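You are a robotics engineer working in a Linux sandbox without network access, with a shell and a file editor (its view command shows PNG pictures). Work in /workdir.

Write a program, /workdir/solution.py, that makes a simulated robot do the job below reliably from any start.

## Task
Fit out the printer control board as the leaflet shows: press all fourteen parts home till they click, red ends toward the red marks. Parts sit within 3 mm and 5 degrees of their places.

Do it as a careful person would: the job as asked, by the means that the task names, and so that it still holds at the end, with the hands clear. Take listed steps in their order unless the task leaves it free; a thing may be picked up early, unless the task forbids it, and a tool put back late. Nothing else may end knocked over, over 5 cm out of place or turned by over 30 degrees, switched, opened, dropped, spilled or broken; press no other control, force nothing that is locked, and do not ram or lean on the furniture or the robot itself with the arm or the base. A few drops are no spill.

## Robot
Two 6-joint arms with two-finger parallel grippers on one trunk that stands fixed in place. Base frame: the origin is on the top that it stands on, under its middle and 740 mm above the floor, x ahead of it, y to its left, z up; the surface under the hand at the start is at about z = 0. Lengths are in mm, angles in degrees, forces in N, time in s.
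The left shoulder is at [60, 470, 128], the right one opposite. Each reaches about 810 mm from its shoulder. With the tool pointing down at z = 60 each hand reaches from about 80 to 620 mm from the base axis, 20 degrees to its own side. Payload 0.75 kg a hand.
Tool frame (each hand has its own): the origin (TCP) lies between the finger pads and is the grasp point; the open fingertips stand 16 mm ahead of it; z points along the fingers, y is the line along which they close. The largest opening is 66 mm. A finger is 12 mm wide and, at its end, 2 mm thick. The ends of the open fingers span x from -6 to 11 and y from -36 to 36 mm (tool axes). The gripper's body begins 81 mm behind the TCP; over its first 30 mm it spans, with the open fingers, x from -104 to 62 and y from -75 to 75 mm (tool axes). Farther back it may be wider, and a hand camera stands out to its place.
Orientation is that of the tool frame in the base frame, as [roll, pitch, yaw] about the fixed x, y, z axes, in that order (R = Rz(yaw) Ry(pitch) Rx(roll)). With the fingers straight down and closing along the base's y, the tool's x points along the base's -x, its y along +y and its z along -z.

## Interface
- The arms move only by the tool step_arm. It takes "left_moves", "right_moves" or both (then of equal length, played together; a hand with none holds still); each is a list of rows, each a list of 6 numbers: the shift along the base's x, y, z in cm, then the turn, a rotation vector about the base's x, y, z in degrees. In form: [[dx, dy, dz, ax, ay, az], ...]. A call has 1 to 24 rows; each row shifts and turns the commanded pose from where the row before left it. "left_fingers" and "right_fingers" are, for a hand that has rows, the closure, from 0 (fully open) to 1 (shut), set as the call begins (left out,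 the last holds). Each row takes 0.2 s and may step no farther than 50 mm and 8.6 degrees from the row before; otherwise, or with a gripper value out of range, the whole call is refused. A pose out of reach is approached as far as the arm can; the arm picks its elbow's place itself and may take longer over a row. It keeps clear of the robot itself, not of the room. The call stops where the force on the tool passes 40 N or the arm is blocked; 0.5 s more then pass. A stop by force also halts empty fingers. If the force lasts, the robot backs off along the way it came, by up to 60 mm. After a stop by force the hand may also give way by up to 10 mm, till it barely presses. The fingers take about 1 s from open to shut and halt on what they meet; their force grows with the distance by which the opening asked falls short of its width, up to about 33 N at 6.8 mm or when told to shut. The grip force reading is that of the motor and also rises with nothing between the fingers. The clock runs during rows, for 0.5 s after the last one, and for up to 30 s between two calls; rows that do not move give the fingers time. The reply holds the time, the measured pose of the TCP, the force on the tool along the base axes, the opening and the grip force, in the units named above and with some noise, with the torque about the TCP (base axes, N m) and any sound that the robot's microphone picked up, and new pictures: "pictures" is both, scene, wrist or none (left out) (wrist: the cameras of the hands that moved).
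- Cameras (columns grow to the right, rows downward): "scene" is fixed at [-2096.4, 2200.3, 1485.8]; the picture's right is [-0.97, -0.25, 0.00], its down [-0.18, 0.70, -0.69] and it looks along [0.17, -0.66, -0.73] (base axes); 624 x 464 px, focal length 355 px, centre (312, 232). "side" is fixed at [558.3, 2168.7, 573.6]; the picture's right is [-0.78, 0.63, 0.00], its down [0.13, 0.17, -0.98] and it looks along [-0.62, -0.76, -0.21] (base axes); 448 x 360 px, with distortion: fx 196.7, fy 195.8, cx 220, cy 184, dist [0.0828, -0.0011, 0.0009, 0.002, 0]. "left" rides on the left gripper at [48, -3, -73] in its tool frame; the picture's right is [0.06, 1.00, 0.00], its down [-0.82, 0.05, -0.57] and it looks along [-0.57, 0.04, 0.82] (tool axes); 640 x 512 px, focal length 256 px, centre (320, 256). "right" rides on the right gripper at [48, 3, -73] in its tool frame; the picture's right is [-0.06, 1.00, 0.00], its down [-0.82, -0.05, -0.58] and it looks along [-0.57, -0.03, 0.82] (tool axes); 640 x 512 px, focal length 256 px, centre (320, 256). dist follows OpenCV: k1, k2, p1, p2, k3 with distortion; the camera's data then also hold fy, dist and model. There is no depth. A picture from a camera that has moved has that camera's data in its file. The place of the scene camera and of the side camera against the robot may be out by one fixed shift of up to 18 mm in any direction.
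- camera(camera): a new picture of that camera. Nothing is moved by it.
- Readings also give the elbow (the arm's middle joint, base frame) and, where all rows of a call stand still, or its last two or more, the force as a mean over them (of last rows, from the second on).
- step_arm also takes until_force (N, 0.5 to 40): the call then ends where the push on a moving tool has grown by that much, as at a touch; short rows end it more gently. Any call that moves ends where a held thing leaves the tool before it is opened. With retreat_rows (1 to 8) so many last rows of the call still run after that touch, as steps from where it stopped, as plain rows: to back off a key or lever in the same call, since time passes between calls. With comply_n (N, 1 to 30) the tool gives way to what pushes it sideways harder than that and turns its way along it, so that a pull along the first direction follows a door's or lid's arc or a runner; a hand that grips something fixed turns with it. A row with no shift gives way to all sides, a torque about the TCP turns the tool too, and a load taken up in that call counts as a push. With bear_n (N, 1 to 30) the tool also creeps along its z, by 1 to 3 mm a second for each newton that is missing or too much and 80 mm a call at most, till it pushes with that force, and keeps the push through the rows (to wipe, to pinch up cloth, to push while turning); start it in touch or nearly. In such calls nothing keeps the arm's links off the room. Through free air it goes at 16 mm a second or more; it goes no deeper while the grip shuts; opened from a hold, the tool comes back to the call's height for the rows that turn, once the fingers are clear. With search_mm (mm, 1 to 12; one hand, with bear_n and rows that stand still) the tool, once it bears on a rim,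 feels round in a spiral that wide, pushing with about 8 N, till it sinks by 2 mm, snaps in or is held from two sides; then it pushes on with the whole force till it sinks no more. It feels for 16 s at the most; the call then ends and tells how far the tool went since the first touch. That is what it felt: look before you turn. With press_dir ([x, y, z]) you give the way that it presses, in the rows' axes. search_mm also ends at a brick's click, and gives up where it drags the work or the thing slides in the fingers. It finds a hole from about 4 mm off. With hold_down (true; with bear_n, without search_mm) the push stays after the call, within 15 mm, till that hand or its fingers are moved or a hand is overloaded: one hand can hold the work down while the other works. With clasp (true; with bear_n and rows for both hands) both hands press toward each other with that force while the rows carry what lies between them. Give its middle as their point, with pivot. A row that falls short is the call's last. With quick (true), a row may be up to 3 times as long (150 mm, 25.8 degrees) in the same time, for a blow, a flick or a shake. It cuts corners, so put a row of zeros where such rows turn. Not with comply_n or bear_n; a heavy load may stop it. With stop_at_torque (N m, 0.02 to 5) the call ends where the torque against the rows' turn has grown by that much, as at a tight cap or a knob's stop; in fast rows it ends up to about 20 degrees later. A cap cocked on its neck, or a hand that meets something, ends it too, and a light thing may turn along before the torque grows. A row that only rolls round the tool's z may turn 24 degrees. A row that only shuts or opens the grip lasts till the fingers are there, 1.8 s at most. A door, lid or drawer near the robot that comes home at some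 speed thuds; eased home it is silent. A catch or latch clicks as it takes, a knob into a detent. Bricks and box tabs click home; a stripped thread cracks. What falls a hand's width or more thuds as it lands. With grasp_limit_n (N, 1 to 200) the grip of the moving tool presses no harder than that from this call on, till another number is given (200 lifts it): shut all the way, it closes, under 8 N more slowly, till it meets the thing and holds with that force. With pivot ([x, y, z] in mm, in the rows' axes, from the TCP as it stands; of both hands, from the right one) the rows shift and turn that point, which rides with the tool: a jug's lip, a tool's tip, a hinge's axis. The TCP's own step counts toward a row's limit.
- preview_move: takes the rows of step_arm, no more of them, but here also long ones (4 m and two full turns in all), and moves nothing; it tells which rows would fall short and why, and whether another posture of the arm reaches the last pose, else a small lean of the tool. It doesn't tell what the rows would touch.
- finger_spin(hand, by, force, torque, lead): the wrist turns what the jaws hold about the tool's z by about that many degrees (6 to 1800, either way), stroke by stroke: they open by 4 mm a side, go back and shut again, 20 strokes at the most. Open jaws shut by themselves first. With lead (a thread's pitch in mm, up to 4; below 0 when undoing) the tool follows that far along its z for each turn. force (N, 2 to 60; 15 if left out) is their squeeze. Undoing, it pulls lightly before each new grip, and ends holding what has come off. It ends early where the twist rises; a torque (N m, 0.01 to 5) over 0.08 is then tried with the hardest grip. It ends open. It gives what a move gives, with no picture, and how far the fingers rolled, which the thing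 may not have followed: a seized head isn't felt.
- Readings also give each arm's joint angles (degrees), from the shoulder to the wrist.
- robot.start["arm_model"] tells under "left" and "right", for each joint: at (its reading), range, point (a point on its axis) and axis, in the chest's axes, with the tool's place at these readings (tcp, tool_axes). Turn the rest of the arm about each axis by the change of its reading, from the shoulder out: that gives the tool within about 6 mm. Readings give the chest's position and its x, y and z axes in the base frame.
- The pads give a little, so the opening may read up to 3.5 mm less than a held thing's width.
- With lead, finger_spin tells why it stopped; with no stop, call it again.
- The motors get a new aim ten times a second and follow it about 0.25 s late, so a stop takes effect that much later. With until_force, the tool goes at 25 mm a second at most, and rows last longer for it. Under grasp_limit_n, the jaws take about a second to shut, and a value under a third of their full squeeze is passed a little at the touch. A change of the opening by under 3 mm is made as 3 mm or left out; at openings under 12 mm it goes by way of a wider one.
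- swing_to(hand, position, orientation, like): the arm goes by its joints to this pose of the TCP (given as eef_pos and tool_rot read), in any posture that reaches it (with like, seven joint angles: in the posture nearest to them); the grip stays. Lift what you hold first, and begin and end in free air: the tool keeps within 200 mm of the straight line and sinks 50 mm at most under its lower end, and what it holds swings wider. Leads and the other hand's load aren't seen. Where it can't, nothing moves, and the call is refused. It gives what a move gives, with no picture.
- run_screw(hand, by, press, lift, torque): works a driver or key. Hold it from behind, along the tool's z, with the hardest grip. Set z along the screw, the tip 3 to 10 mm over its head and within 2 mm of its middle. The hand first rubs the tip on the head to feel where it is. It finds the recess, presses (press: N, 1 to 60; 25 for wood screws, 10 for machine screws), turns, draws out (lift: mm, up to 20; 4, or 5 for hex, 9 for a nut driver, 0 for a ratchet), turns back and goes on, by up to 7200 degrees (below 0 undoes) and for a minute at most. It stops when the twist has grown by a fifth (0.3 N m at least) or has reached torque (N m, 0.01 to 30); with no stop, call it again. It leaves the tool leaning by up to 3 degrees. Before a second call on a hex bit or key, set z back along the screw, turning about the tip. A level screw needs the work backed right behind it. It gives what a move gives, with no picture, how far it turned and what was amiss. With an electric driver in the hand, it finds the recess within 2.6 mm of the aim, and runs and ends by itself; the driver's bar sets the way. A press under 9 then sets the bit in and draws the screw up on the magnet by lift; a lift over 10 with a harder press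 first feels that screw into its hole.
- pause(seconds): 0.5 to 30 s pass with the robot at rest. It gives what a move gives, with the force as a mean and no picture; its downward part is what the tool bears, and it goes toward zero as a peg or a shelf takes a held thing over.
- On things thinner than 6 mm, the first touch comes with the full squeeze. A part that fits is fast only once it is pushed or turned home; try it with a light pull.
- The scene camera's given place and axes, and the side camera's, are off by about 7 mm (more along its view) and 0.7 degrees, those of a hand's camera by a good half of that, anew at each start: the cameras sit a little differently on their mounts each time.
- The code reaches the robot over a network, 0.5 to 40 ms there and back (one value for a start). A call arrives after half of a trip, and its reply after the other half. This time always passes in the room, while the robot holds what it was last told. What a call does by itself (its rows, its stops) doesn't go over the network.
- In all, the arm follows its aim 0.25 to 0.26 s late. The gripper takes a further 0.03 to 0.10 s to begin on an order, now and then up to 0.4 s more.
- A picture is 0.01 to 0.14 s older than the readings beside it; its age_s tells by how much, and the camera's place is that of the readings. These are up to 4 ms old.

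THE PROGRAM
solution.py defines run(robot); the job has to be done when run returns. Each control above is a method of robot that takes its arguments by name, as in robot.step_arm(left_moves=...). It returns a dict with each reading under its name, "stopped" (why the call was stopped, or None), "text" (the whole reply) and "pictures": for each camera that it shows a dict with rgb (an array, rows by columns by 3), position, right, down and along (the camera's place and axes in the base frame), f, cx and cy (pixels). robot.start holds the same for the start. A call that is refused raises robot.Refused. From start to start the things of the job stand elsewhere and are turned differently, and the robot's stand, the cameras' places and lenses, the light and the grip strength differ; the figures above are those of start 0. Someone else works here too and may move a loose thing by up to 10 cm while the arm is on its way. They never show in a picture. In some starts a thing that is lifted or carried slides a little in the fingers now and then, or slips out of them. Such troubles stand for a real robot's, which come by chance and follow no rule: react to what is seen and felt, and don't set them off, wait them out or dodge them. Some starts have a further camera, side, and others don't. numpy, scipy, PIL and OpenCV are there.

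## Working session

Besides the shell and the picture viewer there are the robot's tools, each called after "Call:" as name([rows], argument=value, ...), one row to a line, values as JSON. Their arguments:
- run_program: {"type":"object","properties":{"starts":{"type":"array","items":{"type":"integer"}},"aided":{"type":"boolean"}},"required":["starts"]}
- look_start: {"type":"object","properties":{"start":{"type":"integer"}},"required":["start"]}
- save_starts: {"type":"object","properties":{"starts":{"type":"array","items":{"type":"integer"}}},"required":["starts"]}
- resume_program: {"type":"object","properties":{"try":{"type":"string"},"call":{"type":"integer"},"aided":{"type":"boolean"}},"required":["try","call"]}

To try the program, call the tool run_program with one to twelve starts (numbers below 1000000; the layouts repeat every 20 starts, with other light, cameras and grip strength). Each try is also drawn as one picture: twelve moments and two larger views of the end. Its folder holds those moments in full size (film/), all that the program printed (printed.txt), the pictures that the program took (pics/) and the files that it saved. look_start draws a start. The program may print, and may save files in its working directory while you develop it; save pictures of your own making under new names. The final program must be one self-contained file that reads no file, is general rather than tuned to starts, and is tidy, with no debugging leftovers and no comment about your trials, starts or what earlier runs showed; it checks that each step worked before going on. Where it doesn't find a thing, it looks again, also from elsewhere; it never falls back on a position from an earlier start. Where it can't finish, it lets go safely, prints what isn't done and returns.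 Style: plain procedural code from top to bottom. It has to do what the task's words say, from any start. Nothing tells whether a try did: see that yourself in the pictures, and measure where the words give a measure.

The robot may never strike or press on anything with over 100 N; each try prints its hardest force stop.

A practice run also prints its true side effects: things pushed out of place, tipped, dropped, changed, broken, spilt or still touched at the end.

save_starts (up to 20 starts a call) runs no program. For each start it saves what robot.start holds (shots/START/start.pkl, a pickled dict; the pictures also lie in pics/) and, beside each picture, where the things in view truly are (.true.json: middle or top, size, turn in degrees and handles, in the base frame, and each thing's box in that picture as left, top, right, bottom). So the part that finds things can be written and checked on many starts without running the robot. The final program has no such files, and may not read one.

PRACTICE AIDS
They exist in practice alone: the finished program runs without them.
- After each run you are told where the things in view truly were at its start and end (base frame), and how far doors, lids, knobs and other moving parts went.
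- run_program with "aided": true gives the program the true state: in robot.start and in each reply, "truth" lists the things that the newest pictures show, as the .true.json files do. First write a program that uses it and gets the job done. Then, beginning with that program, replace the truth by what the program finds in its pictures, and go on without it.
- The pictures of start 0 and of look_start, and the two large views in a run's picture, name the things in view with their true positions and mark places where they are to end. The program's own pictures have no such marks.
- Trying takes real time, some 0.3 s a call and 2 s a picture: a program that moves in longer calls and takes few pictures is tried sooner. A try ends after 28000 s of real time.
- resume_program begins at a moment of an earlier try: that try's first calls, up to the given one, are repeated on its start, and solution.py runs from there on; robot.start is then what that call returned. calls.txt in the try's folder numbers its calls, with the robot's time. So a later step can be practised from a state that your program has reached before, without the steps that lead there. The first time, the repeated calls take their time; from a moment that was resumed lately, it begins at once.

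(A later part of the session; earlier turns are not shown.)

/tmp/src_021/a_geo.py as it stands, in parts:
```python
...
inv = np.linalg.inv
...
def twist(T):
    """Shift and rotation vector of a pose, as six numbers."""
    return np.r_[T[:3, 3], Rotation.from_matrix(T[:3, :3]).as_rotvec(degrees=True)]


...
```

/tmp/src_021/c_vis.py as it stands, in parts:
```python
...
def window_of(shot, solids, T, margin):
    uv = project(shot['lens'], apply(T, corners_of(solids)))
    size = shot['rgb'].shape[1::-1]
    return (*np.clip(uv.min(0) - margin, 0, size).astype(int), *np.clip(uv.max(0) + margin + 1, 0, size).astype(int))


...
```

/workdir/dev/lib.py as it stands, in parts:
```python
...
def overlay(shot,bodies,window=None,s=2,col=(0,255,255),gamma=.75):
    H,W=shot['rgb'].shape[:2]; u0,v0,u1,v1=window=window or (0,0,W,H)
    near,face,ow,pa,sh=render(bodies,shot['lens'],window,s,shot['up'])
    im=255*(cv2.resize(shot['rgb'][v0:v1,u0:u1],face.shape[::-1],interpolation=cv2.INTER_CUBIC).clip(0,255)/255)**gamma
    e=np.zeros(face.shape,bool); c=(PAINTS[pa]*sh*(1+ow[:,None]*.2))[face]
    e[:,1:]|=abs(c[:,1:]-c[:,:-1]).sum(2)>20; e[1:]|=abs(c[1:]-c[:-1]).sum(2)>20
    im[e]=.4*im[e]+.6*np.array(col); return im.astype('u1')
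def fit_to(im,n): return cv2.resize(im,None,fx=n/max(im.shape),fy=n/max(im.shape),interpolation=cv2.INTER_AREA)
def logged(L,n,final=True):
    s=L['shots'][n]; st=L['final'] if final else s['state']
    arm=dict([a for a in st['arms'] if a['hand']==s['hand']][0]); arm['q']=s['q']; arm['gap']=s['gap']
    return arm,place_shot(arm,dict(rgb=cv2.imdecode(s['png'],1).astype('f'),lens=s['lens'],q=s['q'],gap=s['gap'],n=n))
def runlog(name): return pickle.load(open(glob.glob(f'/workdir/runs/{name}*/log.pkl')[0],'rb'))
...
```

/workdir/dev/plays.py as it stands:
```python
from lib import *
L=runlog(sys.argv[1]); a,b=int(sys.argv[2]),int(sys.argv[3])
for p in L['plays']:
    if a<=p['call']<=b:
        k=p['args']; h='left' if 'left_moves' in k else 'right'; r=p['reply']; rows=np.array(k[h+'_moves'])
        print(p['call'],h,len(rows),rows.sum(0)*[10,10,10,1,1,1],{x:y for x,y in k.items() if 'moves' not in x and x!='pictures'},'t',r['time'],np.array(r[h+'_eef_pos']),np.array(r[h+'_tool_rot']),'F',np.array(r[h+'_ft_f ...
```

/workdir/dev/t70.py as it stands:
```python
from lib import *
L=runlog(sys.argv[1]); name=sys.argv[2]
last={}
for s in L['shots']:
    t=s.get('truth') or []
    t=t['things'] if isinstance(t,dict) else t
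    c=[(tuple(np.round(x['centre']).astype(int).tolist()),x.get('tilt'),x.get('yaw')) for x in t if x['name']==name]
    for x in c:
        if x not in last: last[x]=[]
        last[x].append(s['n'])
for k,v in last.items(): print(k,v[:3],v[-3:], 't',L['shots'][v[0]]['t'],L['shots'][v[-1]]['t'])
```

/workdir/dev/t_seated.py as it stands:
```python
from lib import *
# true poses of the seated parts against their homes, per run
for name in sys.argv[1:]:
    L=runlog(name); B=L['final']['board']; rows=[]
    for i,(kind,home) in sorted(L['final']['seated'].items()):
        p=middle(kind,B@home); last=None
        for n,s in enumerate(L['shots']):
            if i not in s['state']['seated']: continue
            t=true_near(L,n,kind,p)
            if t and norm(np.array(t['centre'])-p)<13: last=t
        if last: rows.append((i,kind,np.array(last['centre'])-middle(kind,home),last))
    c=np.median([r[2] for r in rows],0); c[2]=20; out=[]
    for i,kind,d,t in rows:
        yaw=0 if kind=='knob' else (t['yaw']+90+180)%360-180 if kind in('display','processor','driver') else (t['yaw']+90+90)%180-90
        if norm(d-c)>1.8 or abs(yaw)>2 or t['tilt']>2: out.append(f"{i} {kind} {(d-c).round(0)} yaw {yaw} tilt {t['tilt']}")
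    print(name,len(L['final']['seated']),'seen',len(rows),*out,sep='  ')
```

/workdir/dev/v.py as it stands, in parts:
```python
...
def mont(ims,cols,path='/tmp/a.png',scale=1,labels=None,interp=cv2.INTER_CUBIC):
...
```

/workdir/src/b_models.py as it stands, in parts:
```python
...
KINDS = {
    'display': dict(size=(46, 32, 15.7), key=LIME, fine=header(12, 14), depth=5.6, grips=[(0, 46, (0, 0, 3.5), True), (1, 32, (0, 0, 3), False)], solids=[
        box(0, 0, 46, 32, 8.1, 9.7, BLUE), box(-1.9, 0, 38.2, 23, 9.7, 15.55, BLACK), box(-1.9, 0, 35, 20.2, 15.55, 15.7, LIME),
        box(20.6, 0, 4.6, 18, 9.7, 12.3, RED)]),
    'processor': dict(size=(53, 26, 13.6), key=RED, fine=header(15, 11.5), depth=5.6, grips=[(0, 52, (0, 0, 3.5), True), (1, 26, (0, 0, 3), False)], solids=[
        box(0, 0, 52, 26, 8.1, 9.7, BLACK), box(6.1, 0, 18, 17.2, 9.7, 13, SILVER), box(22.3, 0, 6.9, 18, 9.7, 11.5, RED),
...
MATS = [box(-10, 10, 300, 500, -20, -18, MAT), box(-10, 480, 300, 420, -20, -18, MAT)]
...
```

Call:
run_program(starts=[78,79,80,81,82,83,84,85,86,87,88,89], aided=true)

```text
start 78: the program ran to its end; ended at 1219 s after 341 calls; force stops 1, the hardest at 40 N; side effects: none; picture: runs/025_start78/film.png
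truly, at the start (base frame, mm): stepper driver middle [298.0, 221.0, 14.0], turned 107.0 degrees; stepper driver middle [381.0, 201.0, 14.0], turned 66.0 degrees; stepper driver middle [189.0, -119.0, 14.0], turned 103.0 degrees; stepper driver middle [383.0, 35.0, 14.0], turned -6.0 degrees; red fuse middle [128.0, -63.0, 3.0], turned -93.0 degrees; plug-in relay middle [185.0, -47.0, 17.0], turned 26.0 degrees; yellow fuse middle [422.0, -51.0, 5.0], turned -159.0 degrees; plug-in relay middle [403.0, 108.0, 17.0], turned -32.0 degrees; terminal block middle [104.0, -231.0, 7.0], turned 86.0 degrees; terminal block middle [162.0, 42.0, 14.0], turned 8.0 degrees; terminal block middle [105.0, -133.0, 7.0], turned 89.0 degrees; processor module middle [59.0, -86.0, 7.0], turned -97.0 degrees; display module middle [190.0, -263.0, 8.0], turned -32.0 degrees; menu knob middle [140.0, 186.0, 10.0], turned 97.0 degrees; scrap tray middle [300.0, 333.0, 13.0], turned -90.0 degrees; leaflet middle [569.0, -2.0, 133.0], turned -90.0 degrees
truly, at the end (base frame, mm): stepper driver middle [329.0, 73.0, 34.0], turned -90.0 degrees; stepper driver middle [329.0, -3.0, 34.0], turned -90.0 degrees; stepper driver middle [329.0, 35.0, 34.0], turned -90.0 degrees; stepper driver middle [329.0, -41.0, 34.0], turned -90.0 degrees; red fuse middle [291.0, 77.0, 31.0], turned -90.0 degrees; plug-in relay middle [253.0, 40.0, 37.0], turned 90.0 degrees; yellow fuse middle [257.0, 77.0, 31.0], turned 90.0 degrees; plug-in relay middle [285.0, 40.0, 37.0], turned 90.0 degrees; terminal block middle [335.0, -86.0, 33.0], turned -89.0 degrees; terminal block middle [259.0, -86.0, 33.0], turned -90.0 degrees; terminal block middle [297.0, -86.0, 33.0], turned 90.0 degrees; processor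 module middle [293.0, -28.0, 29.0], turned -90.0 degrees; display module middle [253.0, -10.0, 29.0], turned -90.0 degrees; menu knob middle [253.0, -54.0, 37.0], turned 89.0 degrees; new gear middle [165.0, 403.0, 9.0], turned -90.0 degrees; scrap tray middle [300.0, 333.0, 13.0], turned -90.0 degrees
All fourteen parts clicked home.
|4 noclick |6 stage |7 stage |8 unfit |9 unfit
cpu 238 pics 113 seated 14

start 79: the program ran to its end; ended at 1199 s after 345 calls; force stops 0; side effects: none; picture: runs/025_start79/film.png
truly, at the start (base frame, mm): stepper driver middle [428.0, -25.0, 14.0], turned -89.0 degrees; plug-in relay middle [363.0, -11.0, 10.0], turned 20.0 degrees; terminal block middle [455.0, -278.0, 14.0], turned 124.0 degrees; terminal block middle [378.0, 13.0, 14.0], turned 95.0 degrees; processor module middle [541.0, 103.0, 7.0], turned 112.0 degrees; menu knob middle [263.0, -404.0, 8.0], turned -61.0 degrees; cooling fan middle [380.0, 488.0, 7.0], turned -90.0 degrees; worn gear middle [405.0, 338.0, 9.0], turned -90.0 degrees; leaflet middle [619.0, 368.0, 133.0], turned -90.0 degrees; leaflet middle [615.0, -181.0, 133.0], turned -88.0 degrees; scrap tray middle [350.0, 183.0, 13.0], turned -90.0 degrees
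truly, at the end (base frame, mm): stepper driver middle [379.0, -191.0, 34.0], turned -90.0 degrees; stepper driver middle [379.0, -153.0, 34.0], turned -90.0 degrees; stepper driver middle [379.0, -77.0, 34.0], turned -90.0 degrees; stepper driver middle [379.0, -115.0, 34.0], turned -90.0 degrees; red fuse middle [341.0, -73.0, 31.0], turned 91.0 degrees; plug-in relay middle [335.0, -110.0, 37.0], turned 90.0 degrees; yellow fuse middle [307.0, -73.0, 31.0], turned 91.0 degrees; plug-in relay middle [303.0, -111.0, 37.0], turned 89.0 degrees; terminal block middle [385.0, -236.0, 33.0], turned 90.0 degrees; terminal block middle [309.0, -236.0, 33.0], turned -90.0 degrees; terminal block middle [347.0, -236.0, 33.0], turned 90.0 degrees; processor module middle [343.0, -178.0, 28.0], turned -90.0 degrees; display module middle [303.0, -161.0, 30.0], turned -91.0 degrees; menu knob middle [303.0, -204.0, 37.0], turned -2.0 degrees; scrap tray middle [350.0, 183.0, 13.0], turned -90.0 degrees; leaflet middle [619.0, 368.0, 133.0], turned -90.0 degrees
All fourteen parts clicked home.
|1 unfit stage |2 gone |6 stage |7 stage |9 stage
cpu 241 pics 122 seated 14

start 80: the program ran to its end; ended at 1264 s after 360 calls; force stops 1, the hardest at 40 N; side effects: none; picture: runs/025_start80/film.png
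truly, at the start (base frame, mm): stepper driver middle [238.0, 130.0, 14.0], turned -127.0 degrees; stepper driver middle [431.0, 158.0, 14.0], turned -162.0 degrees; stepper driver middle [467.0, -51.0, 14.0], turned -103.0 degrees; stepper driver middle [242.0, 255.0, 14.0], turned 36.0 degrees; red fuse middle [323.0, -194.0, 4.0], turned -13.0 degrees; plug-in relay middle [410.0, 279.0, 17.0], turned -4.0 degrees; plug-in relay middle [443.0, 115.0, 10.0], turned -60.0 degrees; terminal block middle [238.0, -166.0, 11.0], turned -90.0 degrees; terminal block middle [428.0, -181.0, 14.0], turned -18.0 degrees; processor module middle [260.0, -212.0, 8.0], turned -70.0 degrees; menu knob middle [222.0, 1.0, 10.0], turned 46.0 degrees; scrap tray middle [350.0, 383.0, 13.0], turned -90.0 degrees; leaflet middle [602.0, 40.0, 133.0], turned -90.0 degrees; new gear middle [215.0, 453.0, 9.0], turned -90.0 degrees; worn gear middle [405.0, 538.0, 9.0], turned -90.0 degrees
truly, at the end (base frame, mm): stepper driver middle [379.0, 123.0, 34.0], turned -90.0 degrees; stepper driver middle [379.0, 85.0, 34.0], turned -90.0 degrees; plug-in relay middle [303.0, 90.0, 37.0], turned 90.0 degrees; yellow fuse middle [307.0, 127.0, 31.0], turned 89.0 degrees; plug-in relay middle [335.0, 90.0, 37.0], turned -91.0 degrees; terminal block middle [309.0, -36.0, 33.0], turned 90.0 degrees; terminal block middle [347.0, -36.0, 33.0], turned -90.0 degrees; processor module middle [343.0, 22.0, 28.0], turned -90.0 degrees; display module middle [303.0, 40.0, 29.0], turned -90.0 degrees; scrap tray middle [350.0, 383.0, 13.0], turned -90.0 degrees
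All fourteen parts clicked home.
|4 gone |5 noclick noclick |6 stage |7 stage |8 unfit stage
cpu 241 pics 119 seated 14

start 81: the program ran to its end; ended at 1212 s after 346 calls; force stops 0; side effects: none; picture: runs/025_start81/film.png
truly, at the start (base frame, mm): stepper driver middle [451.0, -3.0, 14.0], turned -177.0 degrees; plug-in relay middle [383.0, 254.0, 17.0], turned 38.0 degrees; yellow fuse middle [483.0, -96.0, 5.0], turned 157.0 degrees; plug-in relay middle [294.0, 221.0, 17.0], turned -44.0 degrees; terminal block middle [472.0, -55.0, 14.0], turned 60.0 degrees; terminal block middle [282.0, -204.0, 12.0], turned 80.0 degrees; display module middle [243.0, 58.0, 10.0], turned 13.0 degrees; scrap tray middle [350.0, 383.0, 13.0], turned -90.0 degrees; leaflet middle [617.0, 66.0, 133.0], turned -89.0 degrees; worn gear middle [405.0, 538.0, 9.0], turned -90.0 degrees
truly, at the end (base frame, mm): stepper driver middle [379.0, 9.0, 34.0], turned -90.0 degrees; terminal block middle [385.0, -37.0, 33.0], turned -90.0 degrees; terminal block middle [347.0, -37.0, 33.0], turned 90.0 degrees; terminal block middle [309.0, -37.0, 33.0], turned 90.0 degrees; scrap tray middle [350.0, 383.0, 13.0], turned -90.0 degrees; cooling fan middle [380.0, 688.0, 7.0], turned -90.0 degrees
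All fourteen parts clicked home.
|0 unfit |1 slid3 |2 gone |6 stage |7 unfit stage unfit |8 unfit |9 unfit |11 stage
cpu 219 pics 122 seated 14

start 82: the program ran to its end; ended at 1119 s after 341 calls; force stops 1, the hardest at 40 N; side effects: none; picture: runs/025_start82/film.png
truly, at the start (base frame, mm): stepper driver middle [406.0, 214.0, 14.0], turned 176.0 degrees; stepper driver middle [448.0, 201.0, 14.0], turned 53.0 degrees; stepper driver middle [360.0, 195.0, 14.0], turned 15.0 degrees; stepper driver middle [247.0, 192.0, 14.0], turned -36.0 degrees; red fuse middle [207.0, -39.0, 5.0], turned 118.0 degrees; plug-in relay middle [313.0, 212.0, 17.0], turned 33.0 degrees; yellow fuse middle [398.0, -236.0, 3.0], turned -3.0 degrees; plug-in relay middle [237.0, 119.0, 17.0], turned 5.0 degrees; terminal block middle [215.0, 35.0, 14.0], turned 18.0 degrees; terminal block middle [200.0, -216.0, 12.0], turned 64.0 degrees; terminal block middle [442.0, 162.0, 14.0], turned -125.0 degrees; processor module middle [128.0, -89.0, 7.0], turned -56.0 degrees; display module middle [250.0, -231.0, 8.0], turned -96.0 degrees; menu knob middle [196.0, 74.0, 10.0], turned 86.0 degrees; leaflet middle [620.0, 73.0, 133.0], turned -89.0 degrees; scrap tray middle [350.0, 383.0, 13.0], turned -90.0 degrees
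truly, at the end (base frame, mm): stepper driver middle [379.0, 47.0, 34.0], turned -90.0 degrees; stepper driver middle [379.0, 85.0, 34.0], turned -90.0 degrees; stepper driver middle [379.0, 122.0, 34.0], turned -90.0 degrees; stepper driver middle [379.0, 8.0, 34.0], turned -90.0 degrees; red fuse middle [341.0, 127.0, 31.0], turned 90.0 degrees; plug-in relay middle [335.0, 90.0, 37.0], turned 90.0 degrees; plug-in relay middle [303.0, 89.0, 37.0], turned 90.0 degrees; terminal block middle [385.0, -37.0, 33.0], turned -90.0 degrees; terminal block middle [347.0, -36.0, 33.0], turned 90.0 degrees; terminal block middle [309.0, -36.0, 33.0], turned -90.0 degrees; processor module middle [343.0, 21.0, 28.0], turned -90.0 degrees; display module middle [303.0, 40.0, 30.0], turned -90.0 degrees; menu knob middle [303.0, -4.0, 37.0], turned 86.0 degrees; new gear middle [215.0, 452.0, 9.0], turned -90.0 degrees; scrap tray middle [350.0, 383.0, 13.0], turned -90.0 degrees; worn gear middle [405.0, 538.0, 9.0], turned -90.0 degrees
All fourteen parts clicked home.
|6 stage |7 stage
cpu 205 pics 107 seated 14

start 83: the program ran to its end; ended at 1078 s after 318 calls; force stops 0; side effects: none; picture: runs/025_start83/film.png
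truly, at the start (base frame, mm): stepper driver middle [243.0, 187.0, 14.0], turned -61.0 degrees; stepper driver middle [292.0, 237.0, 14.0], turned -138.0 degrees; stepper driver middle [171.0, 54.0, 12.0], turned -38.0 degrees; plug-in relay middle [188.0, 119.0, 17.0], turned 88.0 degrees; yellow fuse middle [350.0, -259.0, 3.0], turned 116.0 degrees; terminal block middle [174.0, -120.0, 12.0], turned 135.0 degrees; terminal block middle [452.0, -32.0, 14.0], turned 103.0 degrees; terminal block middle [492.0, -194.0, 12.0], turned -155.0 degrees; processor module middle [473.0, 231.0, 9.0], turned -70.0 degrees; display module middle [232.0, 43.0, 10.0], turned -148.0 degrees; menu knob middle [481.0, 136.0, 10.0], turned 130.0 degrees; scrap tray middle [350.0, 383.0, 13.0], turned -90.0 degrees; leaflet middle [619.0, 48.0, 133.0], turned -90.0 degrees; worn gear middle [405.0, 538.0, 9.0], turned -90.0 degrees
truly, at the end (base frame, mm): stepper driver middle [379.0, 9.0, 34.0], turned -90.0 degrees; stepper driver middle [379.0, 84.0, 34.0], turned -90.0 degrees; stepper driver middle [379.0, 47.0, 34.0], turned -90.0 degrees; stepper driver middle [379.0, 123.0, 34.0], turned -90.0 degrees; red fuse middle [341.0, 127.0, 31.0], turned -91.0 degrees; plug-in relay middle [303.0, 90.0, 37.0], turned 90.0 degrees; plug-in relay middle [335.0, 90.0, 37.0], turned 90.0 degrees; terminal block middle [309.0, -37.0, 33.0], turned 90.0 degrees; terminal block middle [347.0, -37.0, 33.0], turned 90.0 degrees; terminal block middle [385.0, -37.0, 33.0], turned 90.0 degrees; processor module middle [343.0, 22.0, 28.0], turned -90.0 degrees; display module middle [303.0, 39.0, 29.0], turned -90.0 degrees; menu knob middle [303.0, -5.0, 37.0], turned 130.0 degrees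; scrap tray middle [350.0, 383.0, 13.0], turned -90.0 degrees; cooling fan middle [380.0, 688.0, 7.0], turned -90.0 degrees
All fourteen parts clicked home.
|6 stage |7 stage |8 unfit
cpu 208 pics 111 seated 14

start 84: the program ran to its end; ended at 1155 s after 353 calls; force stops 0; side effects: none; picture: runs/025_start84/film.png
truly, at the start (base frame, mm): stepper driver middle [245.0, 374.0, 14.0], turned -114.0 degrees; stepper driver middle [396.0, 249.0, 14.0], turned 38.0 degrees; stepper driver middle [468.0, -34.0, 14.0], turned -154.0 degrees; plug-in relay middle [318.0, 281.0, 17.0], turned 170.0 degrees; yellow fuse middle [412.0, -112.0, 8.0], turned -139.0 degrees; plug-in relay middle [407.0, 189.0, 17.0], turned 113.0 degrees; terminal block middle [293.0, -227.0, 12.0], turned -141.0 degrees; display module middle [458.0, 127.0, 10.0], turned -33.0 degrees; leaflet middle [619.0, 48.0, 133.0], turned -90.0 degrees; scrap tray middle [350.0, 383.0, 13.0], turned -90.0 degrees
truly, at the end (base frame, mm): stepper driver middle [379.0, 9.0, 34.0], turned -90.0 degrees; stepper driver middle [379.0, 85.0, 34.0], turned -90.0 degrees; stepper driver middle [379.0, 47.0, 34.0], turned -90.0 degrees; plug-in relay middle [335.0, 90.0, 37.0], turned -90.0 degrees; terminal block middle [347.0, -36.0, 33.0], turned -90.0 degrees; terminal block middle [385.0, -36.0, 33.0], turned 90.0 degrees; terminal block middle [309.0, -36.0, 33.0], turned 90.0 degrees; processor module middle [343.0, 22.0, 28.0], turned -90.0 degrees; display module middle [303.0, 39.0, 29.0], turned -90.0 degrees; menu knob middle [303.0, -4.0, 37.0], turned 157.0 degrees; scrap tray middle [350.0, 383.0, 13.0], turned -90.0 degrees; cooling fan middle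 [380.0, 688.0, 7.0], turned -90.0 degrees
All fourteen parts clicked home.
|6 stage noclick back |7 stage
cpu 195 pics 113 seated 14

start 85: the program ran to its end; ended at 1118 s after 342 calls; force stops 0; side effects: none; picture: runs/025_start85/film.png
truly, at the start (base frame, mm): stepper driver middle [244.0, -141.0, 14.0], turned -144.0 degrees; stepper driver middle [450.0, -28.0, 14.0], turned -115.0 degrees; stepper driver middle [414.0, 185.0, 14.0], turned -7.0 degrees; red fuse middle [411.0, -287.0, 5.0], turned 86.0 degrees; terminal block middle [342.0, -183.0, 14.0], turned 142.0 degrees; terminal block middle [443.0, -163.0, 14.0], turned -80.0 degrees; processor module middle [277.0, -322.0, 7.0], turned 48.0 degrees; display module middle [352.0, -308.0, 8.0], turned 86.0 degrees; worn gear middle [405.0, 438.0, 9.0], turned -90.0 degrees; leaflet middle [619.0, 468.0, 133.0], turned -90.0 degrees; cooling fan middle [380.0, 588.0, 7.0], turned -90.0 degrees; scrap tray middle [350.0, 283.0, 13.0], turned -90.0 degrees
truly, at the end (base frame, mm): stepper driver middle [379.0, -92.0, 34.0], turned -90.0 degrees; stepper driver middle [379.0, 22.0, 34.0], turned -90.0 degrees; stepper driver middle [379.0, -16.0, 34.0], turned -90.0 degrees; stepper driver middle [379.0, -53.0, 34.0], turned -90.0 degrees; plug-in relay middle [303.0, -10.0, 37.0], turned 89.0 degrees; yellow fuse middle [307.0, 28.0, 31.0], turned 91.0 degrees; plug-in relay middle [335.0, -11.0, 37.0], turned 90.0 degrees; terminal block middle [385.0, -137.0, 33.0], turned 90.0 degrees; terminal block middle [309.0, -137.0, 33.0], turned 90.0 degrees; terminal block middle [347.0, -137.0, 33.0], turned -90.0 degrees; processor module middle [343.0,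 -78.0, 28.0], turned -90.0 degrees; display module middle [303.0, -60.0, 29.0], turned -90.0 degrees; menu knob middle [303.0, -104.0, 37.0], turned 64.0 degrees; scrap tray middle [350.0, 283.0, 13.0], turned -90.0 degrees; cooling fan middle [380.0, 588.0, 7.0], turned -90.0 degrees; leaflet middle [619.0, 468.0, 133.0], turned -90.0 degrees
All fourteen parts clicked home.
|1 !the held thing back LOSS |7 stage |11 stage slid3
cpu 231 pics 112 seated 14

start 86: the program ran to its end; ended at 1088 s after 318 calls; force stops 0; side effects: none; picture: runs/025_start86/film.png
truly, at the start (base frame, mm): stepper driver middle [225.0, 211.0, 14.0], turned -4.0 degrees; stepper driver middle [367.0, 127.0, 14.0], turned -137.0 degrees; stepper driver middle [212.0, 137.0, 14.0], turned -112.0 degrees; stepper driver middle [169.0, 205.0, 14.0], turned 9.0 degrees; red fuse middle [122.0, -135.0, 3.0], turned 67.0 degrees; plug-in relay middle [322.0, 126.0, 17.0], turned -53.0 degrees; yellow fuse middle [337.0, 176.0, 5.0], turned 139.0 degrees; plug-in relay middle [482.0, 248.0, 15.0], turned -123.0 degrees; terminal block middle [212.0, -173.0, 17.0], turned -109.0 degrees; terminal block middle [69.0, -130.0, 12.0], turned 176.0 degrees; terminal block middle [380.0, -2.0, 14.0], turned -171.0 degrees; processor module middle [87.0, 106.0, 7.0], turned 23.0 degrees; display module middle [140.0, 27.0, 10.0], turned -144.0 degrees; menu knob middle [418.0, -117.0, 10.0], turned 106.0 degrees; leaflet middle [564.0, -40.0, 133.0], turned -90.0 degrees; scrap tray middle [300.0, 333.0, 13.0], turned -90.0 degrees
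truly, at the end (base frame, mm): stepper driver middle [329.0, 35.0, 34.0], turned -90.0 degrees; stepper driver middle [329.0, -41.0, 34.0], turned -90.0 degrees; stepper driver middle [329.0, -3.0, 34.0], turned -90.0 degrees; stepper driver middle [329.0, 73.0, 34.0], turned -90.0 degrees; red fuse middle [291.0, 78.0, 31.0], turned -91.0 degrees; plug-in relay middle [285.0, 40.0, 37.0], turned 91.0 degrees; yellow fuse middle [257.0, 78.0, 31.0], turned -90.0 degrees; plug-in relay middle [253.0, 40.0, 37.0], turned -90.0 degrees; terminal block middle [297.0, -87.0, 33.0], turned -90.0 degrees; terminal block middle [335.0, -87.0, 33.0], turned 90.0 degrees; terminal block middle [259.0, -86.0, 33.0], turned 90.0 degrees; processor module middle [293.0, -29.0, 29.0], turned -90.0 degrees; display module middle [253.0, -11.0, 30.0], turned -90.0 degrees; menu knob middle [253.0, -55.0, 37.0], turned 118.0 degrees; new gear middle [165.0, 402.0, 9.0], turned -90.0 degrees; scrap tray middle [300.0, 333.0, 13.0], turned -90.0 degrees
All fourteen parts clicked home.
|6 stage |7 unfit stage
cpu 209 pics 108 seated 14

start 87: the program ran to its end; ended at 1083 s after 328 calls; force stops 0; side effects: none; picture: runs/025_start87/film.png
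truly, at the start (base frame, mm): stepper driver middle [330.0, 320.0, 14.0], turned -46.0 degrees; stepper driver middle [255.0, 205.0, 14.0], turned -168.0 degrees; stepper driver middle [472.0, 262.0, 14.0], turned 5.0 degrees; red fuse middle [266.0, -150.0, 4.0], turned -108.0 degrees; plug-in relay middle [437.0, 191.0, 17.0], turned 36.0 degrees; yellow fuse middle [356.0, -146.0, 4.0], turned 53.0 degrees; plug-in relay middle [343.0, 224.0, 17.0], turned 79.0 degrees; terminal block middle [468.0, 99.0, 14.0], turned -142.0 degrees; terminal block middle [403.0, 249.0, 14.0], turned 111.0 degrees; display module middle [468.0, 25.0, 10.0], turned -65.0 degrees; scrap tray middle [350.0, 433.0, 13.0], turned -90.0 degrees; new gear middle [215.0, 503.0, 9.0], turned -90.0 degrees; leaflet middle [616.0, 112.0, 133.0], turned -90.0 degrees; worn gear middle [405.0, 588.0, 9.0], turned -90.0 degrees; leaflet middle [618.0, 618.0, 133.0], turned -90.0 degrees
truly, at the end (base frame, mm): stepper driver middle [379.0, 173.0, 34.0], turned -90.0 degrees; red fuse middle [341.0, 177.0, 31.0], turned 90.0 degrees; plug-in relay middle [335.0, 140.0, 37.0], turned 90.0 degrees; yellow fuse middle [307.0, 177.0, 31.0], turned 90.0 degrees; plug-in relay middle [303.0, 140.0, 37.0], turned 91.0 degrees; terminal block middle [385.0, 14.0, 33.0], turned -90.0 degrees; terminal block middle [347.0, 14.0, 33.0], turned 90.0 degrees; terminal block middle [309.0, 14.0, 33.0], turned 90.0 degrees; processor module middle [343.0, 72.0, 28.0], turned -90.0 degrees; display module middle [303.0, 90.0, 30.0], turned -89.0 degrees; menu knob middle [303.0, 46.0, 37.0], turned -90.0 degrees; scrap tray middle [350.0, 433.0, 13.0], turned -90.0 degrees; cooling fan middle [380.0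, 738.0, 7.0], turned -90.0 degrees
All fourteen parts clicked home.
|7 stage
cpu 194 pics 103 seated 14

start 88: the program ran to its end; ended at 1143 s after 344 calls; force stops 0; side effects: none; picture: runs/025_start88/film.png
truly, at the start (base frame, mm): stepper driver middle [516.0, 231.0, 12.0], turned 51.0 degrees; stepper driver middle [373.0, 190.0, 14.0], turned -156.0 degrees; stepper driver middle [248.0, 86.0, 14.0], turned -154.0 degrees; plug-in relay middle [339.0, 136.0, 10.0], turned -180.0 degrees; terminal block middle [311.0, -288.0, 12.0], turned 29.0 degrees; terminal block middle [463.0, -118.0, 14.0], turned 54.0 degrees; processor module middle [427.0, 233.0, 9.0], turned -106.0 degrees; display module middle [244.0, -62.0, 10.0], turned -20.0 degrees; scrap tray middle [350.0, 333.0, 13.0], turned -90.0 degrees; leaflet middle [623.0, -19.0, 133.0], turned -90.0 degrees; worn gear middle [405.0, 488.0, 9.0], turned -90.0 degrees
truly, at the end (base frame, mm): stepper driver middle [379.0, -3.0, 34.0], turned -90.0 degrees; stepper driver middle [379.0, 35.0, 34.0], turned -90.0 degrees; stepper driver middle [379.0, -41.0, 34.0], turned -90.0 degrees; plug-in relay middle [335.0, 40.0, 37.0], turned 89.0 degrees; yellow fuse middle [307.0, 78.0, 31.0], turned 89.0 degrees; plug-in relay middle [303.0, 40.0, 37.0], turned 90.0 degrees; terminal block middle [309.0, -86.0, 33.0], turned -90.0 degrees; terminal block middle [385.0, -86.0, 33.0], turned 89.0 degrees; terminal block middle [347.0, -86.0, 33.0], turned 90.0 degrees; processor module middle [343.0, -28.0, 28.0], turned -90.0 degrees; display module middle [303.0, -10.0, 29.0], turned -90.0 degrees; menu knob middle [303.0, -54.0, 37.0], turned 113.0 degrees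; scrap tray middle [350.0, 333.0, 13.0], turned -90.0 degrees; cooling fan middle [380.0, 638.0, 7.0], turned -90.0 degrees; leaflet middle [618.0, 518.0, 133.0], turned -90.0 degrees
All fourteen parts clicked home.
|6 stage |8 stage
cpu 200 pics 107 seated 14

start 89: the program ran to its end; ended at 1351 s after 393 calls; force stops 0; side effects: none; picture: runs/025_start89/film.png
truly, at the start (base frame, mm): stepper driver middle [317.0, 234.0, 14.0], turned 94.0 degrees; stepper driver middle [449.0, -90.0, 14.0], turned 114.0 degrees; red fuse middle [212.0, -186.0, 5.0], turned -60.0 degrees; yellow fuse middle [382.0, 208.0, 5.0], turned 100.0 degrees; plug-in relay middle [259.0, 108.0, 17.0], turned 122.0 degrees; terminal block middle [477.0, 96.0, 14.0], turned 138.0 degrees; terminal block middle [350.0, -223.0, 7.0], turned 177.0 degrees; terminal block middle [382.0, -168.0, 9.0], turned -12.0 degrees; processor module middle [224.0, 228.0, 9.0], turned -68.0 degrees; display module middle [278.0, -253.0, 8.0], turned 99.0 degrees; leaflet middle [621.0, 57.0, 133.0], turned -90.0 degrees; scrap tray middle [350.0, 383.0, 13.0], turned -90.0 degrees
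truly, at the end (base frame, mm): stepper driver middle [379.0, 9.0, 34.0], turned -90.0 degrees; terminal block middle [309.0, -36.0, 33.0], turned 90.0 degrees; terminal block middle [347.0, -36.0, 33.0], turned -90.0 degrees; terminal block middle [385.0, -36.0, 33.0], turned 91.0 degrees; processor module middle [343.0, 22.0, 28.0], turned -90.0 degrees; display module middle [303.0, 40.0, 29.0], turned -90.0 degrees; menu knob middle [303.0, -4.0, 37.0], turned -66.0 degrees; scrap tray middle [350.0, 383.0, 13.0], turned -90.0 degrees; cooling fan middle [380.0, 688.0, 7.0], turned -90.0 degrees
All fourteen parts clicked home.
|3 gone |6 nopick nopick nopick nopick stage |7 stage
cpu 245 pics 126 seated 14
```

```bash
cd /workdir; ./py dev/t_seated.py $(cd runs; ls -d 025_start*); dev/inc 025_start85 1; ./py dev/t70.py 025_start85 'processor module'; dev/inc 025_start89 6 | head -24
```

```text
025_start78  14  seen  13
025_start79  14  seen  13
025_start80  14  seen  13  1 processor [ 0.  0. -2.] yaw 0.0 tilt 3
025_start81  14  seen  13
025_start82  14  seen  13
025_start83  14  seen  13  1 processor [ 0.  1. -2.] yaw 0.0 tilt 1
025_start84  14  seen  13  0 display [ 0. -1. -2.] yaw 0.0 tilt 1
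025_start85  14  seen  13
025_start86  14  seen  13
025_start87  14  seen  13
025_start88  14  seen  13  6 red fuse [ 0.  0. -0.] yaw 3.0 tilt 1  9 relay [0. 0. 0.] yaw 0.0 tilt 4
025_start89  14  seen  13
[61/31] ==== 1 processor
[63/33] examine right processor [ 273.6 -320.7 5.4] t10.4 -> processor [ 273.6 -320.8 4.9] t10.1
[63/33] pick right w 52 gap 66 tilt 1 cost 0.3 home tip [-0. -0. 3.5]
[66/35] held fit 0.45 [] [-0.3 0.1 -0. ] tip [-0.4 -0.9 2.5] gap 51.3
[67/35] [] stopped in row 23 (right hand): the held thing left the tool
[67/35] BACK
[67/35] LOSS
[71/38] examine right processor [ 386.9 -196.8 5.7] t9.7 -> processor [ 386.9 -198. 8.6] t10.4
[71/38] pick right w 52 gap 58 tilt 16 cost 1.3 home tip [-0. 0. 3.5]
[75/40] held fit 0.55 [] [ 0.2 0.4 -0.1] tip [-0.2 0.5 3.8] gap 51.3
[76/41] held fit 0.67 match 0.44 [-0. 0. 0.1] tip [-0.2 0.5 3.8] gap 51.3
[80/41] press True 3 [ 0.5 -0.2 5.1 0.1 -0.2 0.1] [ 0.6 -0.2 -1.6 -0.4 -0.5 0.3] 51.3 [7.7 8.8 8.1]
((277, -322, 7), 0, 48.0) [0, 1, 2] [33, 34, 35] t 9.0 368.5
((389, -199, 10), 8, -21.0) [36, 37, 38] [37, 38, 39] t 381.3 410.6
((390, -199, 10), 8, -21.0) [40] [40] t 413.7 413.7
((341, -78, 44), 1, -90.0) [41] [41] t 419.2 419.2
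((343, -78, 28), 1, -90.0) [42, 43, 44] [109, 110, 111] t 436.9 1098.8
[155/62] ==== 6 red fuse
[159/64] examine right red fuse L [ 217.6 -185.6 4.2] t12.0 -> red fuse L [ 217.5 -185.3 5.7] t12.6
[159/64] pick right w 19 gap 34 tilt 1 cost 7.1 [225. -15. 4.9] tip [ 0.1 -2.8 13.6]
[167/65] NOPICK [33.4, 20.7, 32.5, 33.8]
[169/67] examine right red fuse L [ 217.5 -185.3 5.7] t12.6 -> red fuse L [ 217.2 -184. 5.6] t12.1
[169/67] pick right w 19 gap 34 tilt 1 cost 7.1 [225. -15. 4.9] tip [ 0. -2.8 13.5]
[177/68] NOPICK [33.6, 21.3, 32.3, 34.4]
[179/70] examine right red fuse L [ 217.2 -184. 5.6] t12.1 -> red fuse L [ 217.2 -184.1 5.4] t12.3
[179/70] pick right w 19 gap 34 tilt 1 cost 7.4 [225. -15. 4.9] tip [ 0. -2.8 13.6]
[185/71] NOPICK [33.6, 23.9, 33.1, 34.0]
[187/73] examine right red fuse L [ 217.2 -184.1 5.4] t12.3 -> red fuse L [ 217.1 -184. 5.7] t12.4
[187/73] pick right w 19 gap 34 tilt 0 cost 7.6 [225. -15. 4.9] tip [ 0. -2.8 13.6]
[193/74] NOPICK [33.6, 24.1, 33.1, 34.2]
[195/76] examine right red fuse L [ 217.1 -184. 5.7] t12.4 -> red fuse L [ 217.4 -183.9 5.3] t12.5
[195/76] pick right w 19 gap 34 tilt 8 cost 7.9 [225. -15. 4.9] tip [-0. -2.2 13.6]
[203/78] held fit 0.68 [] [ 0.5 -0.4 -0. ] tip [-0.1 -1.6 14.7] gap 17.9
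[205/79] held fit 0.80 match 0.55 [ 0.1 -0.3 -0.1] tip [-0.1 -1.9 14.9] gap 17.9
[214/81] examine left red fuse L [225. -15. 4.9] t20.0 -> red fuse L [225.4 -15.1 6. ] t12.7
[214/81] pick left w 19 gap 34 tilt 50 cost 3.9 home tip [-0. 1.1 13.5]
[220/83] held fit 0.86 [] [-0.4 -0.1 -0. ] tip [-0.1 1.4 12.8] gap 17.9
[222/84] held fit 0.86 match 0.77 turn 2 0.79 [-0.3 -0.1 -0. ] tip [-0.1 1.1 12.8] gap 17.9
[228/84] press True 3 [-0.5 0.4 6.5 -0.6 -0.2 0.1] [-0.1 -1.7 -0. -3. 0.5 -0.3] 17.9 [-0.2 3.7 -1.5]
```

```bash
cd /workdir && ./py dev/plays.py 025_start89 160 167 | cut -c1-190; cat > /tmp/q.py <<'E'
import sys; sys.path.insert(0,'/workdir/dev')
from lib import *
L=runlog('025_start89'); ims=[]
for n in (63,64,65,66):
    arm,s=logged(L,n,False); p=L['shots'][64]['found']; b=(KINDS[p['kind']]['solids'],inv(s['pose'])@p['pose']); B=L['shots'][n]['state']['board']
    ims.append(fit_to(overlay(s,[b,(MATS,inv(s['pose'])@B)],window_of(s,*b,50),4),360))
mont(ims,4); print([ (x['centre'],x['tilt'],x['yaw']) for n in (64,66,69) for x in L['shots'][n]['truth'] if x['name']=='red fuse'], twist(B))
E
./py /tmp/q.py
```

```text
160 right 24 [  22.94   -1.37   28.31   22.78   11.84 -161.05] {'right_fingers': 0.48484848484848486} t 686.5 [ 219.2 -188.    99.1] [-176.     1.2 -140.4] F [-3.9 -8.1 -2.9] gap 33.6 
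161 right 9 [ -2.88  -2.65 -71.61   0.26   1.12  -6.48] {'right_fingers': 0.48484848484848486} t 688.9 [ 217.7 -189.7   29.6] [-177.     0.9 -147.7] F [0.6 0.3 3.5] gap 33.6 
162 right 2 [-0.06  2.04 -0.05  0.56  0.03  0.64] {} t 690.0 [ 216.7 -188.2   28.6] [-177.5    0.8 -147. ] F [-0.6 -1.5  2.8] gap 33.6 
163 right 4 [ -0.68  -1.21 -12.19  -0.92  -0.03  -0.04] {} t 691.4 [ 217.5 -187.8   19.7] [-177.     0.7 -147. ] F [1.1 1.8 4. ] gap 33.6 
164 right 5 [-0.69  0.27 -4.74  0.11  0.21  0.19] {} t 692.9 [ 217.1 -187.    16.5] [-177.1    0.8 -147. ] F [ 0.4  1.  13.2] gap 33.4 
165 right 2 [0. 0. 0. 0. 0. 0.] {'right_fingers': 1.0} t 698.6 [ 216.1 -185.5   16.4] [-177.4    0.8 -147. ] F [-0.6 -1.   9.9] gap 20.7 
166 right 2 [0. 0. 0. 0. 0. 0.] {'right_fingers': 0.48484848484848486} t 699.8 [ 219.1 -190.7   16.6] [-176.8    0.5 -146.9] F [ 2.  -6.1 17.5] gap 32.5 
167 right 8 [ 6.29  1.63 42.63  1.16 -1.32 -0.55] {} t 701.9 [ 220.6 -191.4   45.2] [-176.4    0.6 -147.4] F [-0.1 -0.3 -7.2] gap 33.8 
[([212.0, -186.0, 5.0], 90, -60.0), ([212.0, -185.0, 5.0], 90, -61.0), ([212.0, -185.0, 5.0], 90, -61.0)] [352.83  47.07  20.2   -0.03  -0.08  -0.7 ]
```

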